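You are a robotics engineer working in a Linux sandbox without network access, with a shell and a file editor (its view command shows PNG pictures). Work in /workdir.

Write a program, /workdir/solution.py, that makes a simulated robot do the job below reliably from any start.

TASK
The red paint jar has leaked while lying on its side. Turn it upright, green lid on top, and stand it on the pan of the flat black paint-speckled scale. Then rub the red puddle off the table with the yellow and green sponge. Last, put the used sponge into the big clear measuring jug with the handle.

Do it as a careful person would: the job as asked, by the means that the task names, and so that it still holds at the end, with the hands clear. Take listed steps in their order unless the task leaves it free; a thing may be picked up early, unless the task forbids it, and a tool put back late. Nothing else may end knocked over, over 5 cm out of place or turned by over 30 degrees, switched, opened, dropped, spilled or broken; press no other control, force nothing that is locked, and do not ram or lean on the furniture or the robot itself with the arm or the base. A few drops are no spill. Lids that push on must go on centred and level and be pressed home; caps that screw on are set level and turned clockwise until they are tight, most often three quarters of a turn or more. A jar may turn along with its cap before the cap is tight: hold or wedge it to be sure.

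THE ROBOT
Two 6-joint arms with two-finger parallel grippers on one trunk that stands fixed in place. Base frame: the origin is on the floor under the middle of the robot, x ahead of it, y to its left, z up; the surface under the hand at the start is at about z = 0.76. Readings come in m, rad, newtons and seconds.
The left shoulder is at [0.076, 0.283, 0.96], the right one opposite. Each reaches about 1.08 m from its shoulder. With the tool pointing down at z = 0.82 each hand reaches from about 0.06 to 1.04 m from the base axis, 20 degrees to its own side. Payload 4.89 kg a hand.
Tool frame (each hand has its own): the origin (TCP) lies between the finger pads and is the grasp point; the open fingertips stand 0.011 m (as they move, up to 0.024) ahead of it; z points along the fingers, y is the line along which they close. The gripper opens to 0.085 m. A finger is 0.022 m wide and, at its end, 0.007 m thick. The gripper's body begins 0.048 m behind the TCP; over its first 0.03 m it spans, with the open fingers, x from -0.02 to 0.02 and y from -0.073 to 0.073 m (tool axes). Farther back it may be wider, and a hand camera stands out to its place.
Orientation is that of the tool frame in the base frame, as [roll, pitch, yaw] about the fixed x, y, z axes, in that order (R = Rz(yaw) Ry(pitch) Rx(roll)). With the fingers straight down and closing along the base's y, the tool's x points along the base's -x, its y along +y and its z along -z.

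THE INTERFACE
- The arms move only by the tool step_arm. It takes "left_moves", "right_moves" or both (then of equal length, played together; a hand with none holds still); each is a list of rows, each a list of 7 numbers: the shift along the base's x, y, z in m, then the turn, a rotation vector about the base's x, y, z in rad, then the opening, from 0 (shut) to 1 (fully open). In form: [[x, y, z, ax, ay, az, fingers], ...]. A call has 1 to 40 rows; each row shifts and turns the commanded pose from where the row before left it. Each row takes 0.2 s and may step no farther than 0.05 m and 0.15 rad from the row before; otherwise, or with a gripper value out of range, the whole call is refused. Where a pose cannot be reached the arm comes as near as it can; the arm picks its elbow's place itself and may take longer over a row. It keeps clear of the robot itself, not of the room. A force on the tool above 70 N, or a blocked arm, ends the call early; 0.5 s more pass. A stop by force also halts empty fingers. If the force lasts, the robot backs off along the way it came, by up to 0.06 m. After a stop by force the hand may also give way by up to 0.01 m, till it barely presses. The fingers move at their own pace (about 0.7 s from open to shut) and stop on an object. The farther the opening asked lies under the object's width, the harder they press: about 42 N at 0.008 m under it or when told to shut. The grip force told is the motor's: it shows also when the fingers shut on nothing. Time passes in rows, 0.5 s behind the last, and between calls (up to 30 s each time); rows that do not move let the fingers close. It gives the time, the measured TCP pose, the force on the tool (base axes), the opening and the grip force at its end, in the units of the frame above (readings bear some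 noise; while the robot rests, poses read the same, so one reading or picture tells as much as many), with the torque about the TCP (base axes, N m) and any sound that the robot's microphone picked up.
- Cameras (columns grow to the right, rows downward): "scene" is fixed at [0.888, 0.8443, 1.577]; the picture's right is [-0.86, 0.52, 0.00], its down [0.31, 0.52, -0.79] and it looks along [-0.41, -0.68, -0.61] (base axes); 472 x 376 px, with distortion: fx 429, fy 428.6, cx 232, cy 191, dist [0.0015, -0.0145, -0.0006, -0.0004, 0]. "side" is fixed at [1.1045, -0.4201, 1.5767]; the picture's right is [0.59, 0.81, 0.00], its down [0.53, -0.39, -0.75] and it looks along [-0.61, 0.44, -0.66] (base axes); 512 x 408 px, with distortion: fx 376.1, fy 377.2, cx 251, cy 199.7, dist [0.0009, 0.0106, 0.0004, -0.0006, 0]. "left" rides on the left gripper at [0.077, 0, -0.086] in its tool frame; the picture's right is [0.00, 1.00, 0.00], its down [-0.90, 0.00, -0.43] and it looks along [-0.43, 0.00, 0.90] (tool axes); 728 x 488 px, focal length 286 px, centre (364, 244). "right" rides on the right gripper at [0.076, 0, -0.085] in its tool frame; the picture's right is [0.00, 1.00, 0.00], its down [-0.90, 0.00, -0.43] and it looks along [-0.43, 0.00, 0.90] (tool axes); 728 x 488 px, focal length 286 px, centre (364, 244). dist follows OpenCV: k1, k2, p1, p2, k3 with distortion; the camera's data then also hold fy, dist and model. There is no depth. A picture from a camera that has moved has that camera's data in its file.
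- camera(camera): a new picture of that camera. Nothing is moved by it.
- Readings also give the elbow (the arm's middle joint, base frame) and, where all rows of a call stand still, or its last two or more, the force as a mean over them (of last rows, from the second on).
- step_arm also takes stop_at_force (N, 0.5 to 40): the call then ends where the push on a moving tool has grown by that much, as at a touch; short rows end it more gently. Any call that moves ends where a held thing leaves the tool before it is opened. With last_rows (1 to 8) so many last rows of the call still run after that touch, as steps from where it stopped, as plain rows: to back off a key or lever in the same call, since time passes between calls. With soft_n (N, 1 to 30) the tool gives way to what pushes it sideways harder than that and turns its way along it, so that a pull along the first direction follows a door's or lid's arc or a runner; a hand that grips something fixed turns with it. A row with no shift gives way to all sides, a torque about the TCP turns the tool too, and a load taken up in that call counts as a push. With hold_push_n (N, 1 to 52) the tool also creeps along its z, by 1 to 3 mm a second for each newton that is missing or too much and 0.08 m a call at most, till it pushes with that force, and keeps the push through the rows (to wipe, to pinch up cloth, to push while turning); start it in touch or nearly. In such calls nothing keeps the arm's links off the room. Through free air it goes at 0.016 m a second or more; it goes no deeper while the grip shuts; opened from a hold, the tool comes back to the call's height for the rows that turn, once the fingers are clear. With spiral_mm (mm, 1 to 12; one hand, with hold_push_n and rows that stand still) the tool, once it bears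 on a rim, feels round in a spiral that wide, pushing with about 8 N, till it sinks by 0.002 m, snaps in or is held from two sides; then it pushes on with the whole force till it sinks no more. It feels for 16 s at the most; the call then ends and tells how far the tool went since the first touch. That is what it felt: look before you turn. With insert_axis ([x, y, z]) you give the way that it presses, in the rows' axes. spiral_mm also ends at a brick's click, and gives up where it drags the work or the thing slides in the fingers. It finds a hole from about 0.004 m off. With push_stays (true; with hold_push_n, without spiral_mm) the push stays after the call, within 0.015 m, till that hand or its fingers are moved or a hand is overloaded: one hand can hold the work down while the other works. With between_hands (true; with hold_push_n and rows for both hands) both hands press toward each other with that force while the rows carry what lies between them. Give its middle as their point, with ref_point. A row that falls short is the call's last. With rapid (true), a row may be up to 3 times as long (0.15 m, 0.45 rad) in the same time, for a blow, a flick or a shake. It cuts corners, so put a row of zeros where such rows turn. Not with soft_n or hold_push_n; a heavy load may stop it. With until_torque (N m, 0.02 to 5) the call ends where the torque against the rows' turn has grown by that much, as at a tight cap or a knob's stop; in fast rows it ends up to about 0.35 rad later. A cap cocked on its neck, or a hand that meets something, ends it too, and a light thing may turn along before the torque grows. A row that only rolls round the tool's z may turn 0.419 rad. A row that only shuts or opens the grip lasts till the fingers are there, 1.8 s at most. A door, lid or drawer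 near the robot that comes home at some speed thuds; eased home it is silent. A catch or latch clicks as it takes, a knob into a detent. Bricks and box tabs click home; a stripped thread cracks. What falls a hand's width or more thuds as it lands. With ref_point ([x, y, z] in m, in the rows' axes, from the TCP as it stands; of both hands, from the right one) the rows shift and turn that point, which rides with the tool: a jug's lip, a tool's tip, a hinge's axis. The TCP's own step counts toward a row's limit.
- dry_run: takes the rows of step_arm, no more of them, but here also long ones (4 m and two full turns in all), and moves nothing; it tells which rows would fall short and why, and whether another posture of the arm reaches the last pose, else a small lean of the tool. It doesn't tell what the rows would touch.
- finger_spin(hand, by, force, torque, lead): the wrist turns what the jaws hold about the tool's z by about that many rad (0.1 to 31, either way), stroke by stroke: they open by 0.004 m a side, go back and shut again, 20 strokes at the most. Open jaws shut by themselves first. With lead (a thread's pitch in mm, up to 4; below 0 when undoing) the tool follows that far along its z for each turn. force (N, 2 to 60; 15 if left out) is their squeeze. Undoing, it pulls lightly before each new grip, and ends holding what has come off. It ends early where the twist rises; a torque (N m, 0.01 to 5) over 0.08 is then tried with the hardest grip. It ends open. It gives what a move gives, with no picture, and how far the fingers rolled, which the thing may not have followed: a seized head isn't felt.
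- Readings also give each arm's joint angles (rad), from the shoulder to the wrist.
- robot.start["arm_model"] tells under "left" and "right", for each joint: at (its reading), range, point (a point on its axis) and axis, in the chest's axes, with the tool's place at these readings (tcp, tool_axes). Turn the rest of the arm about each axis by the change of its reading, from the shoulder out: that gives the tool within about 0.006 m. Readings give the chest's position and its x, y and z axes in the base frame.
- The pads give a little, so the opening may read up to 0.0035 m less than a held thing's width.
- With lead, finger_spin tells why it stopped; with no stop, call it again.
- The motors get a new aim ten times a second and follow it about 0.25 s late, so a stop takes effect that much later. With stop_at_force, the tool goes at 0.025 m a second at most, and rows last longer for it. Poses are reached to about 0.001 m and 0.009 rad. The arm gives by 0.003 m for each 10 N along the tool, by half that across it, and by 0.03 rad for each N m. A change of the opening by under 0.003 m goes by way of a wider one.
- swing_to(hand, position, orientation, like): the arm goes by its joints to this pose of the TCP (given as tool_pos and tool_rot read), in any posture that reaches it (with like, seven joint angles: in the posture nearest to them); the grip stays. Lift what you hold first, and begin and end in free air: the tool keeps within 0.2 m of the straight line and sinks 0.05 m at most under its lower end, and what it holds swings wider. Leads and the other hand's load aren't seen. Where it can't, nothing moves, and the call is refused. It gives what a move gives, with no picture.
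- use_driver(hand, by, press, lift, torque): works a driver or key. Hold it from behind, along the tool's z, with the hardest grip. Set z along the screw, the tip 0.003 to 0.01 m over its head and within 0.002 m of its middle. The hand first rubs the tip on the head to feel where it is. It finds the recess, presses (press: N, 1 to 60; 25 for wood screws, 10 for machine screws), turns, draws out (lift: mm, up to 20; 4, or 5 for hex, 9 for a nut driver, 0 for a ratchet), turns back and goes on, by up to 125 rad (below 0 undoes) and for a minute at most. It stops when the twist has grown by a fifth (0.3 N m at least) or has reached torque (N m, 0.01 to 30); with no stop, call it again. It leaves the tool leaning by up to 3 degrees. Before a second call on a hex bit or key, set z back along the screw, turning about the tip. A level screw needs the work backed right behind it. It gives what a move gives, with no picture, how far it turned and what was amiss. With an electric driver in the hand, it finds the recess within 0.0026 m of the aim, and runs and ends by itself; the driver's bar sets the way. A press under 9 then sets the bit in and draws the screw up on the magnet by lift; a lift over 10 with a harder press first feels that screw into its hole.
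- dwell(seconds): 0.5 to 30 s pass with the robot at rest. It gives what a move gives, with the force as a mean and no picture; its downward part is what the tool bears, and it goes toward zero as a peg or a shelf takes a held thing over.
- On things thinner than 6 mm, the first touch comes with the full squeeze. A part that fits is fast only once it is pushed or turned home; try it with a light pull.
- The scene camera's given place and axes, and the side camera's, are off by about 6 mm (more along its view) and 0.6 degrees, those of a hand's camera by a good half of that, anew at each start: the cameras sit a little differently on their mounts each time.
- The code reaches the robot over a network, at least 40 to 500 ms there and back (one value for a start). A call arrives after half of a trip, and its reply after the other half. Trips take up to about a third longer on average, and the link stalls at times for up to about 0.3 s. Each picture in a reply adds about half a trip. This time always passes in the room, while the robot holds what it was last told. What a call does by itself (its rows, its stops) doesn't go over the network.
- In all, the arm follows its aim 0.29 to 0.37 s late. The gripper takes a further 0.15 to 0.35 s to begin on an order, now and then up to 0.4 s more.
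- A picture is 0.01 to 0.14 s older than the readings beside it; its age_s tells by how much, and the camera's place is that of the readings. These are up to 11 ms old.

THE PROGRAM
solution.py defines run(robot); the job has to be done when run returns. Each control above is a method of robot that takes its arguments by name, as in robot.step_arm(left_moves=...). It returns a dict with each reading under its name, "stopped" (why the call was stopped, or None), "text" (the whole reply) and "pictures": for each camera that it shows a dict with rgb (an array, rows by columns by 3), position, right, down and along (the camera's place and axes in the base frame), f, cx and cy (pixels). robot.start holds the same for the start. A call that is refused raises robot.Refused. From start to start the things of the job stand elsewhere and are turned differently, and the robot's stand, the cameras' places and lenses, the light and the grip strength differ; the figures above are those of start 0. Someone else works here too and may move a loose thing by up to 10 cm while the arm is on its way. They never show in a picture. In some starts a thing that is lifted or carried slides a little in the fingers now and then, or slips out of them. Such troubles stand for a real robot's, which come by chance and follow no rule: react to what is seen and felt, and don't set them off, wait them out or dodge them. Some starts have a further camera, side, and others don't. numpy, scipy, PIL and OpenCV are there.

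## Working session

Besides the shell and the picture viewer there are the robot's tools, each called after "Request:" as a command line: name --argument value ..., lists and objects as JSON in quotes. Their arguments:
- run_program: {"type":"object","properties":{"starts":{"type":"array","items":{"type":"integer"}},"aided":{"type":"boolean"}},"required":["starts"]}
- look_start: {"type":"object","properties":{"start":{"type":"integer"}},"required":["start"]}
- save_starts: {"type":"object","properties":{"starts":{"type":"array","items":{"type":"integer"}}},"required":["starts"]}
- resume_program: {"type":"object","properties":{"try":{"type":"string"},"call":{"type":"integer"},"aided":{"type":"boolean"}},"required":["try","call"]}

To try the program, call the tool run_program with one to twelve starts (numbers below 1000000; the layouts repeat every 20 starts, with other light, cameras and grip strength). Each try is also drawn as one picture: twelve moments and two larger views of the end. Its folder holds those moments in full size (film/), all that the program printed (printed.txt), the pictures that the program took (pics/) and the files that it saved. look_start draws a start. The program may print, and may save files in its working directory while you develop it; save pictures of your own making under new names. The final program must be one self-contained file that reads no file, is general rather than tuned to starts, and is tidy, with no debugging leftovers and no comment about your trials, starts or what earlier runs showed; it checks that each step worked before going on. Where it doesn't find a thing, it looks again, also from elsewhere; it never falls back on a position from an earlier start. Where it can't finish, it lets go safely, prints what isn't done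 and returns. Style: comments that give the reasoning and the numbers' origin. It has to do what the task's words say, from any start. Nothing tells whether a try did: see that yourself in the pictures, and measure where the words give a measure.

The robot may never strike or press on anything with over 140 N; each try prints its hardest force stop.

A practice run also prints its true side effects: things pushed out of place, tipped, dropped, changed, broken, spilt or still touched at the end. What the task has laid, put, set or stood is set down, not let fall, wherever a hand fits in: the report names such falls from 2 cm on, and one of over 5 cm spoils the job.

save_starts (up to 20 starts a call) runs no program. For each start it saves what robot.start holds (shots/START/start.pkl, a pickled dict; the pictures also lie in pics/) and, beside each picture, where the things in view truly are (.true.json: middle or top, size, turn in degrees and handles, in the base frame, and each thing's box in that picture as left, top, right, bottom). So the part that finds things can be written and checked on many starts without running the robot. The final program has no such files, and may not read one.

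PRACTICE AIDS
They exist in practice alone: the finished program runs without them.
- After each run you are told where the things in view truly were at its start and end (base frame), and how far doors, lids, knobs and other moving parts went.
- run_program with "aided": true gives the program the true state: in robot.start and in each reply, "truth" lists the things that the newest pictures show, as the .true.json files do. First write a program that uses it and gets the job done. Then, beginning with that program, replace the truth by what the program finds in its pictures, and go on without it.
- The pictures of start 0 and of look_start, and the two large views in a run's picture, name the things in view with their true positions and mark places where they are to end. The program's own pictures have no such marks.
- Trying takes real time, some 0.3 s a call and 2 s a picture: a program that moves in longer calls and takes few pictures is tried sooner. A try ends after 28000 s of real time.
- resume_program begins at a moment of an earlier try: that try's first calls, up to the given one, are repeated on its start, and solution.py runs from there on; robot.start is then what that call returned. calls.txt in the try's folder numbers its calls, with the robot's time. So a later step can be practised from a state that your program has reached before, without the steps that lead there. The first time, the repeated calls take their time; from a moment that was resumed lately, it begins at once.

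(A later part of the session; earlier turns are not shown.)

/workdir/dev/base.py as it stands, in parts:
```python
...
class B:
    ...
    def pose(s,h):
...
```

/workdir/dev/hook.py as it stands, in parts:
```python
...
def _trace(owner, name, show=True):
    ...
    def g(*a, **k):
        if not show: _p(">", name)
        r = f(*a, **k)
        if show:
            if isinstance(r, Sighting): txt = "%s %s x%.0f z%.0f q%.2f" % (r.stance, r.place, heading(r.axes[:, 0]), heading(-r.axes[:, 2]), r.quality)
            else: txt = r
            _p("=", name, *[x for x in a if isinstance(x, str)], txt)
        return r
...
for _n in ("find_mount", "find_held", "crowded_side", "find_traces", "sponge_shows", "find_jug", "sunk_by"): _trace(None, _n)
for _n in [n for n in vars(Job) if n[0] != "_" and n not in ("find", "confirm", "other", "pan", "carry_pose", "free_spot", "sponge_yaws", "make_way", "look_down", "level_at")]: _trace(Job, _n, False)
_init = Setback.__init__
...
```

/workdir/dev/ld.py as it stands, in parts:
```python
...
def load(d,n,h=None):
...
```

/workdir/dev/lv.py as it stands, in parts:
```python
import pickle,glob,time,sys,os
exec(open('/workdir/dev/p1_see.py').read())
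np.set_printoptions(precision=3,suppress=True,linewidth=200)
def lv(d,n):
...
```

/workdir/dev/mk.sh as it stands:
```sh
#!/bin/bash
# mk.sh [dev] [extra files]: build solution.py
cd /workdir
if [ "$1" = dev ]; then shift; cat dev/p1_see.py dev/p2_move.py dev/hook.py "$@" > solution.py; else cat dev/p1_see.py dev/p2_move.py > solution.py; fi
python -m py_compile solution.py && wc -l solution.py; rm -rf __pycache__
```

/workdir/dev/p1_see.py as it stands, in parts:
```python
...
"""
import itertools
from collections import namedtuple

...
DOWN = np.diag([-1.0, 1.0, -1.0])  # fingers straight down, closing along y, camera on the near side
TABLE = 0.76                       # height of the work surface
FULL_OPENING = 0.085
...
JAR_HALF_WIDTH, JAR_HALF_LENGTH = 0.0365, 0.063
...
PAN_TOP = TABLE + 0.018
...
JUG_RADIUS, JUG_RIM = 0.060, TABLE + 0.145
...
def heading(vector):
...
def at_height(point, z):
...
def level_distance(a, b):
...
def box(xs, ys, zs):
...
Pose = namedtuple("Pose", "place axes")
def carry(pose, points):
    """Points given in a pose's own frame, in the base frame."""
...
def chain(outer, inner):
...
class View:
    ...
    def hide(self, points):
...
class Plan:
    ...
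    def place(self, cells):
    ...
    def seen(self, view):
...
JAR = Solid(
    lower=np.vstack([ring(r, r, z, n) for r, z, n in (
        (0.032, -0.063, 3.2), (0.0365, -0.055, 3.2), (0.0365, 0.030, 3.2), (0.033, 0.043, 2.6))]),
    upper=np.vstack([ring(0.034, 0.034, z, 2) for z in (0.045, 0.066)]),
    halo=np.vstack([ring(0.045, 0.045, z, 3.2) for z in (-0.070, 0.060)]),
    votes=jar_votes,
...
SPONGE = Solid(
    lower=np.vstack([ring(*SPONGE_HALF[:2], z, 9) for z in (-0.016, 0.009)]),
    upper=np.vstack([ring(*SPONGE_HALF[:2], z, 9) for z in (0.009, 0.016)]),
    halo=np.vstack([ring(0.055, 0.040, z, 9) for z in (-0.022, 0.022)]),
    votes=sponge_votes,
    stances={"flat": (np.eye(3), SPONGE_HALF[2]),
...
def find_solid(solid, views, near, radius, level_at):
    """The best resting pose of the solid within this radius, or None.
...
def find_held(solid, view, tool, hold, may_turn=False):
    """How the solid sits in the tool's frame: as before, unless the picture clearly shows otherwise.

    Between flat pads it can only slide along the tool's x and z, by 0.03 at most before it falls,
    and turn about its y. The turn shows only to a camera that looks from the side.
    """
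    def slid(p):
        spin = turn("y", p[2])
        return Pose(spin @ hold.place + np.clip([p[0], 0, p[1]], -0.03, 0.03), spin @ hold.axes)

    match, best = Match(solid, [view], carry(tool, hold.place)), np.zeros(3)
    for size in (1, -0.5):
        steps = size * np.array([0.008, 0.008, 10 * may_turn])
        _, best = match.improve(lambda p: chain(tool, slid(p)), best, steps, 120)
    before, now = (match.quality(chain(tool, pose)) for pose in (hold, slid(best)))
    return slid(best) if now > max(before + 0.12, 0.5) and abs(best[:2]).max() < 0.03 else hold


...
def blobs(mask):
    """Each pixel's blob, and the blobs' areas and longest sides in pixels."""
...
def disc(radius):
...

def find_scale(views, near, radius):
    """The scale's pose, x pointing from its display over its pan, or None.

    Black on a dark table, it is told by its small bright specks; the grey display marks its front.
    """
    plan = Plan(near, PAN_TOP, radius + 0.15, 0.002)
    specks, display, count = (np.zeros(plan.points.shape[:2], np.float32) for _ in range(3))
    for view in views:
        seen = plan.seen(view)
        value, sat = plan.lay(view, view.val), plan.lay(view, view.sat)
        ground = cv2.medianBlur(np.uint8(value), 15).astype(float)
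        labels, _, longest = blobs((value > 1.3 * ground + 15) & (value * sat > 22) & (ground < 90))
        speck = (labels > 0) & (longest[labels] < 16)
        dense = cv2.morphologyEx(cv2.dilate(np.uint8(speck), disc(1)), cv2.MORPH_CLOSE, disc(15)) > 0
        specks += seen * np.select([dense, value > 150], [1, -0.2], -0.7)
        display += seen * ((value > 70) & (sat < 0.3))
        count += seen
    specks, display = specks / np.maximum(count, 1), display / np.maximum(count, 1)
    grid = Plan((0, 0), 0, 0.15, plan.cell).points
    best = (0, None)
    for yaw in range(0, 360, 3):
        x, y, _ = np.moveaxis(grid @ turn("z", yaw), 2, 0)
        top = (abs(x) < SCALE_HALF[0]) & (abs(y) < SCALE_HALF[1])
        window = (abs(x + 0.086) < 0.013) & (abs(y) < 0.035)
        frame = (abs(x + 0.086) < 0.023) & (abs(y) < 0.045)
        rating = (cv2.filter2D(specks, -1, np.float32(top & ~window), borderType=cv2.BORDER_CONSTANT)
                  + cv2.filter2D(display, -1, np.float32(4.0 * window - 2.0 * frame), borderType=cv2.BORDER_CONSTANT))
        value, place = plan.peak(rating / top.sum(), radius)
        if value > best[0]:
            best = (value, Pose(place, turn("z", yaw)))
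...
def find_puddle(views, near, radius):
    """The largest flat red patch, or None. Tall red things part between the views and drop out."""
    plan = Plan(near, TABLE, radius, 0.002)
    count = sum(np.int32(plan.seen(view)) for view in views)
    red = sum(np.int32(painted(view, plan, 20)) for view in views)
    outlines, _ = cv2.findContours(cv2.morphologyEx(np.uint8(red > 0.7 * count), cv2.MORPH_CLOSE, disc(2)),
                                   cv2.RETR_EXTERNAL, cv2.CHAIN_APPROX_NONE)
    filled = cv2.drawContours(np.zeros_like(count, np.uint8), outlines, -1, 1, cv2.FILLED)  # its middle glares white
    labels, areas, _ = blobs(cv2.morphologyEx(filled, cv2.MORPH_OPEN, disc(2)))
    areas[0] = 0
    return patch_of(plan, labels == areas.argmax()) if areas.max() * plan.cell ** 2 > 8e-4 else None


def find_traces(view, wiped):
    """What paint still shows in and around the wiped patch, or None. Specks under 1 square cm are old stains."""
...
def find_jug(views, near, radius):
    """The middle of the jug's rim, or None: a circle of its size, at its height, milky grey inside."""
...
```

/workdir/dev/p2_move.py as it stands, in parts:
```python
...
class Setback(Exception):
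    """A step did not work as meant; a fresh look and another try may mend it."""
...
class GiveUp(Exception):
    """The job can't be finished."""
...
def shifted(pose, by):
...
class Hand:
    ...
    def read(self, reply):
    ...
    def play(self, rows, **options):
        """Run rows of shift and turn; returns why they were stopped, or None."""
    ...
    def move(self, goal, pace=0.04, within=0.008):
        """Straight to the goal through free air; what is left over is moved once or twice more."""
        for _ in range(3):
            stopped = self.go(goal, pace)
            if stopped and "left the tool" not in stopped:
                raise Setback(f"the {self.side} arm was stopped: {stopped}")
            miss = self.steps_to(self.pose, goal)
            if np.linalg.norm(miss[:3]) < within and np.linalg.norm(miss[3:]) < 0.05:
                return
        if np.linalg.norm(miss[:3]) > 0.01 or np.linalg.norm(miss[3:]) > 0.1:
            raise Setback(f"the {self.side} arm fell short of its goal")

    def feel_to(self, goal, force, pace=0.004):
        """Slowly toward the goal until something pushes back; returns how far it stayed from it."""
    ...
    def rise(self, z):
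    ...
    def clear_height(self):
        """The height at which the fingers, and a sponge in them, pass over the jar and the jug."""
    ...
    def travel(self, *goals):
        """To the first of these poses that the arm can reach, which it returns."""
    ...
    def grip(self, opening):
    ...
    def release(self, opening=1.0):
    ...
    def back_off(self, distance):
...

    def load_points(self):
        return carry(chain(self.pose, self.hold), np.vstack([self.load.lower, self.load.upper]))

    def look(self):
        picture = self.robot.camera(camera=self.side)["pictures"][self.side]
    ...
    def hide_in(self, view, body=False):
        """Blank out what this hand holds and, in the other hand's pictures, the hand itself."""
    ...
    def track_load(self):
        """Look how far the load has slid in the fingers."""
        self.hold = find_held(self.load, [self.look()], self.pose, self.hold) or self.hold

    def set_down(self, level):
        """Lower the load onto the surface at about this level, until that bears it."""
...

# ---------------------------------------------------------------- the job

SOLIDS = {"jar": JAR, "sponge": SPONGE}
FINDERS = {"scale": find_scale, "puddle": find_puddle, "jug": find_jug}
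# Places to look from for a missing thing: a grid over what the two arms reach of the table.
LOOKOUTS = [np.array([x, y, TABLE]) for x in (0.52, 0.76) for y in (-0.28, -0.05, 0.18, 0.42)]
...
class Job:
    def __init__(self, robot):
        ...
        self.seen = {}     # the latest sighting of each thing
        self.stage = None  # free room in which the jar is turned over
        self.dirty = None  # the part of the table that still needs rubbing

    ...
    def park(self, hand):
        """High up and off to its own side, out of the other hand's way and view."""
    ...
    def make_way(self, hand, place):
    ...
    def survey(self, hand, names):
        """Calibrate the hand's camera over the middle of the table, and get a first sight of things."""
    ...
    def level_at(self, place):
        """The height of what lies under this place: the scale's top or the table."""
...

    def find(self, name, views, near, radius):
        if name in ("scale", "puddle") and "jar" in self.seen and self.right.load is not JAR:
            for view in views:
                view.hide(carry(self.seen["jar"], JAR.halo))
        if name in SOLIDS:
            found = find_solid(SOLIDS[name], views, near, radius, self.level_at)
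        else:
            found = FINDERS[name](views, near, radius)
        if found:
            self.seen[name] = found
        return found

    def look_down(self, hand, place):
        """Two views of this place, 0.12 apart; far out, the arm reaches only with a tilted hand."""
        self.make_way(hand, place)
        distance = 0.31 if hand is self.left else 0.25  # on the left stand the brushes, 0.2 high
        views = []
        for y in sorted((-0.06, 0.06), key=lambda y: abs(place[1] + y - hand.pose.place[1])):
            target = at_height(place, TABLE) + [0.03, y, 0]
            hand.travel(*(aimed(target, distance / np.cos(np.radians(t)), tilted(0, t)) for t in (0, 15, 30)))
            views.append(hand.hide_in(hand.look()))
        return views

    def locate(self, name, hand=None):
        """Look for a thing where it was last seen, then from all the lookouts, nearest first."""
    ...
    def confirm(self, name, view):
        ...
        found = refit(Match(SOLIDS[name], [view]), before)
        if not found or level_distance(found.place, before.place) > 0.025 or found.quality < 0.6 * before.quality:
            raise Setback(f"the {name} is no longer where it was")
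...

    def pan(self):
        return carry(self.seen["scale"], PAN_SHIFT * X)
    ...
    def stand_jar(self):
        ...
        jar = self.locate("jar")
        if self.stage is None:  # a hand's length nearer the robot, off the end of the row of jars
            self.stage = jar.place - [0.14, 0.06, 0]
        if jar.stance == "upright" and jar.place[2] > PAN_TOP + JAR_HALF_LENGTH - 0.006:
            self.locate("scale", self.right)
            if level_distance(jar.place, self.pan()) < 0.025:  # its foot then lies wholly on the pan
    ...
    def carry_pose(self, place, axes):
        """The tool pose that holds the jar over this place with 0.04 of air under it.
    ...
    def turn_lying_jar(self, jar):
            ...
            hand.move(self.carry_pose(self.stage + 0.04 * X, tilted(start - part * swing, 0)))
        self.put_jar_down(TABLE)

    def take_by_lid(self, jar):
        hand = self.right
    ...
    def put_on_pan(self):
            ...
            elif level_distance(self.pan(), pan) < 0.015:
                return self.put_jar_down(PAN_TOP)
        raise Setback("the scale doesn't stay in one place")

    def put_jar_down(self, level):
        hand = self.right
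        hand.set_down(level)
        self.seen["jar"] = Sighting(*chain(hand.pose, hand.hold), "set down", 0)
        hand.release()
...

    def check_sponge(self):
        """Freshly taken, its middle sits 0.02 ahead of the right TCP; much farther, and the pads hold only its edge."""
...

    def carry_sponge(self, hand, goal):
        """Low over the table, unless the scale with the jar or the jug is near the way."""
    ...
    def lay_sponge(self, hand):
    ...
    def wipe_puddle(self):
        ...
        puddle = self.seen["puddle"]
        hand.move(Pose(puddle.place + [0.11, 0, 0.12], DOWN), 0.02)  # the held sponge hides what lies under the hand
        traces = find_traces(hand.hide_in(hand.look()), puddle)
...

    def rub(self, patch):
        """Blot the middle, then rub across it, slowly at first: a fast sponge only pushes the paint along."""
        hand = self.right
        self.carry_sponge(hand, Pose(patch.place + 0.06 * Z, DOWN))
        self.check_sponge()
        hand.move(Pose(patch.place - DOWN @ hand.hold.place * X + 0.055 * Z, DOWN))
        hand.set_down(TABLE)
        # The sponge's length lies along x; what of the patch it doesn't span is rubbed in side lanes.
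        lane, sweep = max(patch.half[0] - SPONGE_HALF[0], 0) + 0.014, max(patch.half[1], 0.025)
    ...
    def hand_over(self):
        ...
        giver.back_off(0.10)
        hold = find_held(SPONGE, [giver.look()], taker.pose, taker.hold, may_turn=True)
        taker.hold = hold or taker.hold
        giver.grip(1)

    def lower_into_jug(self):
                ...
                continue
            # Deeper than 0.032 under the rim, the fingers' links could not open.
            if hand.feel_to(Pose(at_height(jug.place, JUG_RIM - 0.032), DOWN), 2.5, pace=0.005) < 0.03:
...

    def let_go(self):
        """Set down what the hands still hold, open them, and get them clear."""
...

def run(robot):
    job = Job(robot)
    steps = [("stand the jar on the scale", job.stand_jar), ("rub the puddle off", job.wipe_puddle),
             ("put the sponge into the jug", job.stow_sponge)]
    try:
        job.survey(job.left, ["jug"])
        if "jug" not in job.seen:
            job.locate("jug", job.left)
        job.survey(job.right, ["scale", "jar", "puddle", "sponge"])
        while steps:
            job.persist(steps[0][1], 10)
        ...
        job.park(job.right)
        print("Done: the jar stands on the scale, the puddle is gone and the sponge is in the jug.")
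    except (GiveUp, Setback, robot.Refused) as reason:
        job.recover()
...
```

View /workdir/dev/v.png

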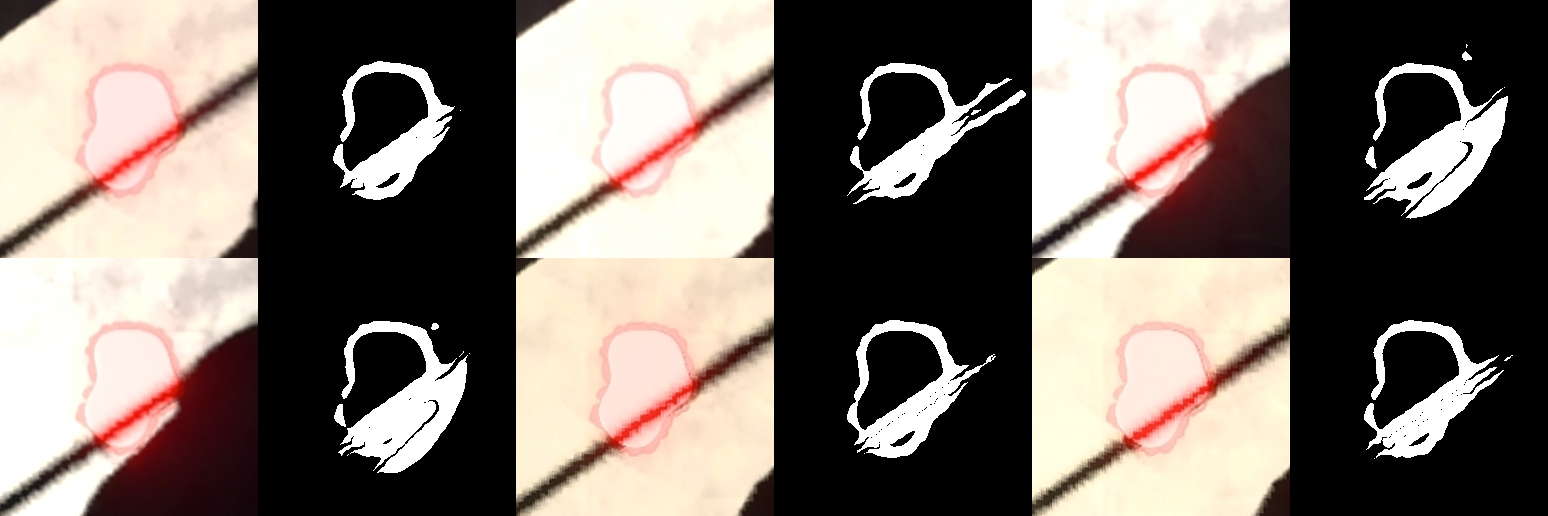

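```bash
cd /workdir && python - <<'E'
p=open('dev/p1_see.py').read()
old=p[p.index('    outlines, _ = cv2.findContours(cv2.morphologyEx(np.uint8(red > 0.7'):p.index('    areas[0] = 0')]
new='''    # In the sun its middle glares white and only its rim shows, with gaps.
    rim = cv2.morphologyEx(np.uint8(red > 0.7 * count), cv2.MORPH_CLOSE, disc(10))
    outlines, _ = cv2.findContours(rim, cv2.RETR_EXTERNAL, cv2.CHAIN_APPROX_NONE)
    filled = cv2.drawContours(np.zeros_like(rim), [cv2.convexHull(o) for o in outlines], -1, 1, cv2.FILLED)
    labels, areas, _ = blobs(cv2.morphologyEx(filled, cv2.MORPH_OPEN, disc(4)))
'''
p=p.replace(old,new).replace("max(before + 0.12, 0.5)","max(before + 0.08, 0.5)")
p=p.replace('''def find_scale(views, near, radius):
    """The scale's pose, x pointing from its display over its pan, or None.

    Black on a dark table, it is told by its small bright specks; the grey display marks its front.
    """''','''def find_scale(views, near, radius, before):
    """The scale's pose, x pointing from its display over its pan, or None.

    Black on a dark table, it is told by its small bright specks; the grey display marks its front.
    A jar or a hand may hide the display, so the front stays within 60 degrees of where it was before.
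    """''')
p=p.replace('''    for yaw in range(0, 360, 3):
''','''    for yaw in heading(before.axes[:, 0]) + np.arange(-60, 61, 3) if before else range(0, 360, 3):
''')
open('dev/p1_see.py','w').write(p)
E
python - <<'E'
exec(open('/workdir/dev/lv.py').read())
import re
np.set_printoptions(precision=0,suppress=True)
for d in sorted(glob.glob('runs/01[34]_start*')):
    t=open(d+'/trace.txt').read();sc=np.array(eval(re.search(r'TRUTH paint scale (\[.*?\])',t)[1]));c=sc*[1,1,0]+[0,-.369,.76];jar=np.array(eval(re.search(r'TRUTH red paint jar (\[.*?\])',t)[1]));o=[]
    for k,m in enumerate(re.finditer(r'= find puddle',t)):
        ns=re.findall(r'look v(\d+)',t[:m.start()])[-(2 if k else 4):];vs=[lv(d,n) for n in ns]
        if not k:[v.hide(carry(Pose(jar,JAR.stances['lying'][0]),JAR.halo)) for v in vs]
        P=find_puddle(vs,c if k else np.array([.66,-.1,.76]),.2 if k else .36);o.append(np.r_[(P.place-c)[:2]*1e3,P.half*1e3,P.area*1e4])
    print(d[5:],*o)
E
```

```text
013_start0 [ 4.  2. 38. 49. 60.] [ 3.  1. 41. 49. 63.]
013_start12 [ 1. -1. 41. 50. 66.] [ 5.  1. 43. 49. 63.]
013_start13 [ 4.  3. 36. 48. 60.] [ 6.  5. 44. 51. 72.]
013_start2 [ 0. -4. 40. 51. 66.] [ 2.  0. 40. 48. 61.]
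014_start14 [ 1.  3. 37. 48. 61.]
014_start15 [ 1.  1. 39. 50. 62.] [ 2.  3. 40. 47. 58.]
014_start16 [ 2.  4. 38. 49. 63.] [ 6.  1. 44. 47. 63.]
014_start17 [ 0.  3. 36. 50. 58.] [ 2.  0. 40. 48. 61.]
014_start18 [ 6. -3. 40. 50. 65.] [ 5.  0. 43. 48. 63.]
014_start19 [ 4. -2. 40. 51. 65.] [ 8.  2. 46. 48. 65.]
014_start21 [ 0.  4. 38. 47. 57.] [ 3.  1. 39. 49. 61.]
014_start23 [ 8. 20. 44. 43. 43.] [ 9.  7. 45. 53. 77.]
014_start24 [ 1.  6. 39. 47. 58.] [ 3.  2. 41. 48. 61.]
014_start25 [-4.  1. 42. 48. 64.] [-2.  0. 44. 48. 64.]
014_start26 [-1. -5. 39. 50. 65.] [ 5.  1. 41. 47. 59.]
014_start27 [ 1.  6. 37. 49. 60.] [ 4.  1. 42. 49. 63.]
```

```bash
cd /workdir && python - <<'E'
p=open('dev/p2_move.py').read()
def cut(a,b,new):
    global p
    i=p.index(a);j=p.index(b,i);p=p[:i]+new+p[j:]
def rep(a,b):
    global p
    assert a in p,a
    p=p.replace(a,b)
rep("self.hold = find_held(self.load, [self.look()], self.pose, self.hold) or self.hold","self.hold = find_held(self.load, self.look(), self.pose, self.hold)")
cut('    def set_down(self, level):','# ---------------------------------------------------------------- the job','''    def air_under_load(self, level):
        return carry(chain(self.pose, self.hold), np.vstack([self.load.lower, self.load.upper]))[:, 2].min() - level

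    def set_down(self, level):
        """Lower the load onto the surface at about this level, until that bears its weight."""
        if self.air_under_load(level) > 0.05:
            self.move(shifted(self.pose, (0.04 - self.air_under_load(level)) * Z), 0.01)
        lowest = Pose(at_height(self.pose.place, level + 0.028), self.pose.axes)  # the fingertips stay clear
        for _ in range(3):
            self.feel_to(lowest, 3, pace=0.002)
            for _ in range(6):  # the stop leaves it barely touching; each further 0.0005 hands over 1.7 N
                self.play([np.r_[-0.0005 * Z, 0, 0, 0]] + [np.zeros(6)] * 3)
                if self.force[2] > -1.5:
                    return
        raise Setback("nothing takes the load's weight")


''')
cut('    def load_points(self):','    def look(self):','')
rep('''FINDERS = {"scale": find_scale, "puddle": find_puddle, "jug": find_jug}
''','')
rep('''        self.stage = None  # free room in which the jar is turned over
''','''        self.doubted = {}  # where a close look last failed to show a thing
        self.stage = None  # free room in which the jar is turned over
''')
cut('    def find(self, name, views, near, radius):','    def look_down(','''    def find(self, name, views, near, radius):
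        for view in views:
            self.hide_lookalikes(name, view)
        if name in SOLIDS:
            found = find_solid(SOLIDS[name], views, near, radius, self.level_at)
        elif name == "scale":
            found = find_scale(views, near, radius, self.seen.get(name))
        else:
            found = (find_puddle if name == "puddle" else find_jug)(views, near, radius)
        if found:
            self.seen[name] = found
        return found

    def hide_lookalikes(self, name, view):
        """The jar is as red as the puddle and as gay as the scale; puddle and sponge could pass for the jar."""
        if name in ("scale", "puddle") and "jar" in self.seen and self.right.load is not JAR:
            view.hide(carry(self.seen["jar"], JAR.halo))
        if name == "jar" and "sponge" in self.seen:
            view.hide(carry(self.seen["sponge"], SPONGE.halo))
        if name == "jar" and "puddle" in self.seen:
            place, (half_x, half_y), _ = self.seen["puddle"]
            view.hide(place + box((-half_x, half_x), (-half_y, half_y), (0,)))

''')
cut('        if not found or level_distance(found.place, before.place) > 0.025','    def pan(self):','''        if found and level_distance(found.place, before.place) < 0.025 and found.quality > 0.6 * before.quality:
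            self.seen[name] = found
        elif name not in self.doubted or level_distance(self.doubted.pop(name), before.place) > 0.01:
            self.doubted[name] = before.place
            raise Setback(f"the {name} is no longer where it was")
        return self.seen[name]  # found there anew from above, it counts even if the sun dazzles the close view

''')
cut('        if self.stage is None:','        if jar.stance == "upright" and jar.place[2]','''        if self.stage is None:  # off the end of the row of jars, on this side of it
            puddle = self.seen.get("puddle")
            self.stage = puddle.place + [0.12, 0.12, 0] if puddle else jar.place - [0.14, 0.06, 0]
''')
rep('''        if jar.stance == "upright" and jar.place[2] > PAN_TOP + JAR_HALF_LENGTH - 0.006:
''','''        if jar.stance == "upright" and self.level_at(jar.place) == PAN_TOP:
''')
rep('''                return self.put_jar_down(PAN_TOP)
        raise Setback''','''                return self.put_jar_down(PAN_TOP)
        hand.move(self.carry_pose(self.stage, axes), 0.02)
        raise Setback''')
rep('''    def put_jar_down(self, level):
        hand = self.right
        hand.set_down(level)
''','''    def lay_jar(self, right_here):
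        """Get rid of the jar: back where it was just lifted, else on free table, upright or lying."""
        hand = self.right
        jar = chain(hand.pose, hand.hold)
        if not right_here and hand.air_under_load(self.level_at(jar.place)) > 0.03:
            axis = jar.axes[:, 2]
            levelling, _ = Rotation.align_vectors([Z if axis[2] > 0.85 else axis * (X + Y)], [axis])
            hand.move(self.carry_pose(self.stage, levelling.as_matrix() @ hand.pose.axes), 0.015)
        self.put_jar_down()

    def put_jar_down(self):
        hand = self.right
        hand.set_down(self.level_at(chain(hand.pose, hand.hold).place))
''')
rep("self.put_jar_down(PAN_TOP)","self.put_jar_down()");rep("self.put_jar_down(TABLE)\n\n    def take_by_lid","self.put_jar_down()\n\n    def take_by_lid")
cut('    def check_sponge(self):','    def carry_sponge(','')
rep('''        self.carry_sponge(hand, Pose(patch.place + 0.06 * Z, DOWN))
        self.check_sponge()
        hand.move(Pose(patch.place - DOWN @ hand.hold.place * X + 0.055 * Z, DOWN))
        hand.set_down(TABLE)
''','''        self.carry_sponge(hand, Pose(patch.place - DOWN @ hand.hold.place * X + 0.06 * Z, DOWN))
        hand.set_down(TABLE)
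        if hand.pose.place[2] > TABLE + 0.046:  # well held, it touches with the TCP 0.037 over the table
            raise Setback("the fingers hold only the sponge's edge")
''')
rep('''        self.check_sponge()
        giver.move(''','''        giver.track_load()
        giver.move(''')
cut('''        hand.move(Pose(puddle.place + [0.11, 0, 0.12]''','    def rub(','''        hand.move(Pose(puddle.place + [0.03, 0.14, 0.125], DOWN), 0.02)  # the held sponge hides what lies under it
        traces = find_traces(hand.hide_in(hand.look()), puddle)
        if not traces or 0.8 * self.dirty.area < traces.area < 3e-4:  # a speck that rubbing doesn't shrink is old
            return True
        self.dirty = traces
        return False

''')
rep('''        hold = find_held(SPONGE, [giver.look()], taker.pose, taker.hold, may_turn=True)
        taker.hold = hold or taker.hold
''','''        taker.hold = find_held(SPONGE, giver.look(), taker.pose, taker.hold, may_turn=True)
''')
cut('''        for _ in range(3):
            jug = self.locate("jug", hand)''','''            # Deeper than 0.032''','''        for attempt in range(4):
            jug = self.locate("jug", hand) if attempt or "jug" not in self.seen else self.seen["jug"]
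            self.make_way(hand, jug.place)
            over = hand.travel(Pose(at_height(jug.place, JUG_RIM + 0.115), DOWN))
            jug = find_jug([hand.hide_in(hand.look())], jug.place, 0.006)
            if not jug or jug.quality < 0.25:
                continue
            over = Pose(at_height(jug.place, over.place[2]), DOWN)
            hand.move(over, within=0.0015)
''')
cut('    def let_go(self):','def run(robot):','''    def let_go(self, right_here):
        """Set down what the hands still hold, open them, and get them clear."""
        for hand in (self.left, self.right):
            if hand.load is JAR:
                self.lay_jar(right_here)
            elif hand.load is SPONGE:
                self.lay_sponge(hand)
            elif hand.opening < 1 or hand.pose.place[2] < hand.clear_height():
                hand.release(max(hand.opening, min(hand.width / FULL_OPENING + 0.15, 1)))
                hand.back_off(0.04)
                hand.rise(hand.clear_height())
                hand.grip(1)

    def recover(self):
        """True once both hands are empty and clear."""
        for attempt in range(4):
            try:
                self.let_go(right_here=attempt > 1)
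                return True
            except Setback as setback:
                print(f"While letting go: {setback}.")
        return False

    def persist(self, work):
        """Repeat a round of work until it reports its step done."""
        for _ in range(10):
            try:
                if work():
                    return
            except Setback as setback:
                print(f"Trying again: {setback}.")
                if not self.recover():
                    raise GiveUp("the hands can't get free") from setback
        raise GiveUp("too many tries failed")

    def look_around(self):
        self.survey(self.left, ["jug"])
        if "jug" not in self.seen:
            with contextlib.suppress(GiveUp):  # it is looked for again when it is needed
                self.locate("jug", self.left)
        self.survey(self.right, ["scale", "sponge", "jar", "puddle"])
        return True

    def withdraw(self):
        self.park(self.left)
        self.park(self.right)
        return True


''')
cut('def run(robot):','        print("Done','''def run(robot):
    job = Job(robot)
    steps = [("look around", job.look_around), ("stand the jar on the scale", job.stand_jar),
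             ("rub the puddle off", job.wipe_puddle), ("put the sponge into the jug", job.stow_sponge),
             ("see that the jar still stands", job.stand_jar), ("withdraw", job.withdraw)]
    try:
        while steps:
            job.persist(steps[0][1])
            steps.pop(0)
''')
rep("except (GiveUp, Setback, robot.Refused) as reason:","except (GiveUp, robot.Refused) as reason:")
open('dev/p2_move.py','w').write(p)
p=open('dev/p1_see.py').read()
p=p.replace("import itertools\n","import contextlib\nimport itertools\n")
open('dev/p1_see.py','w').write(p)
p=open('dev/hook.py').read()
p=p.replace('"level_at")','"level_at", "hide_lookalikes", "persist", "park")').replace("            else: txt = r\n","            elif isinstance(r, Pose): txt = r.place\n            elif isinstance(r, Patch): txt = '%s %s %.1f' % (r.place[:2], r.half, r.area * 1e4)\n            else: txt = r\n")
open('dev/hook.py','w').write(p)
E
sed -i 's/as gay as the scale/as bright as the scale'"'"'s specks/' dev/p2_move.py; bash dev/mk.sh dev; python -m pyflakes solution.py 2>/dev/null | head; grep -n "load_points\|check_sponge" solution.py; grep -n "def hide_lookalikes" -A2 dev/p2_move.py
```

```text
1313 solution.py
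259:    def hide_lookalikes(self, name, view):
260-        """The jar is as red as the puddle and as bright as the scale's specks; puddle and sponge could pass for the jar."""
261-        if name in ("scale", "puddle") and "jar" in self.seen and self.right.load is not JAR:
```

```bash
cd /workdir; ls; ls dev; wc -l dev/p1_see.py dev/p2_move.py solution.py; cat dev/mk.sh; cat dev/ev.sh; ls runs | tail -20
```

```text
dev
pics
runs
shots
solution.py
start0
aided.py
base.py
bench.py
bheld.py
cal.py
calall.py
collect.py
ev.sh
hook.py
hsvs.py
jm.py
k1.py
kin.py
ld.py
lv.py
m0.png
m1.png
m2.png
m3.png
m4.png
m5.png
m6.png
mk.sh
mont.py
mounts.pkl
p1_see.py
p2_move.py
pr.sh
see0.py
summ.py
t_all.py
t_held.py
t_jug.py
t_v.py
tile.py
v.png
v2.png
v3.png
w1.py
w2.py
x_jug.py
   516 dev/p1_see.py
   739 dev/p2_move.py
  1313 solution.py
  2568 total
#!/bin/bash
# mk.sh [dev] [extra files]: build solution.py
cd /workdir
if [ "$1" = dev ]; then shift; cat dev/p1_see.py dev/p2_move.py dev/hook.py "$@" > solution.py; else cat dev/p1_see.py dev/p2_move.py > solution.py; fi
python -m py_compile solution.py && wc -l solution.py; rm -rf __pycache__
#!/bin/bash
# ev.sh RUN : events per start
for d in $(ls -d /workdir/runs/$1_start* | sort -V); do echo "== $(basename $d)"; grep -n "SETBACK\|Traceback\|Error\|None$\|{'s\?ound\|heard" $d/trace.txt | grep -v "TRUTH\|crowded_side None\|find_traces None" | cut -c1-160 | head -${2:-8}; done
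011_start7
011_start8
011_start9
012_start0
013_start0
013_start12
013_start13
013_start2
014_start14
014_start15
014_start16
014_start17
014_start18
014_start19
014_start21
014_start23
014_start24
014_start25
014_start26
014_start27
```

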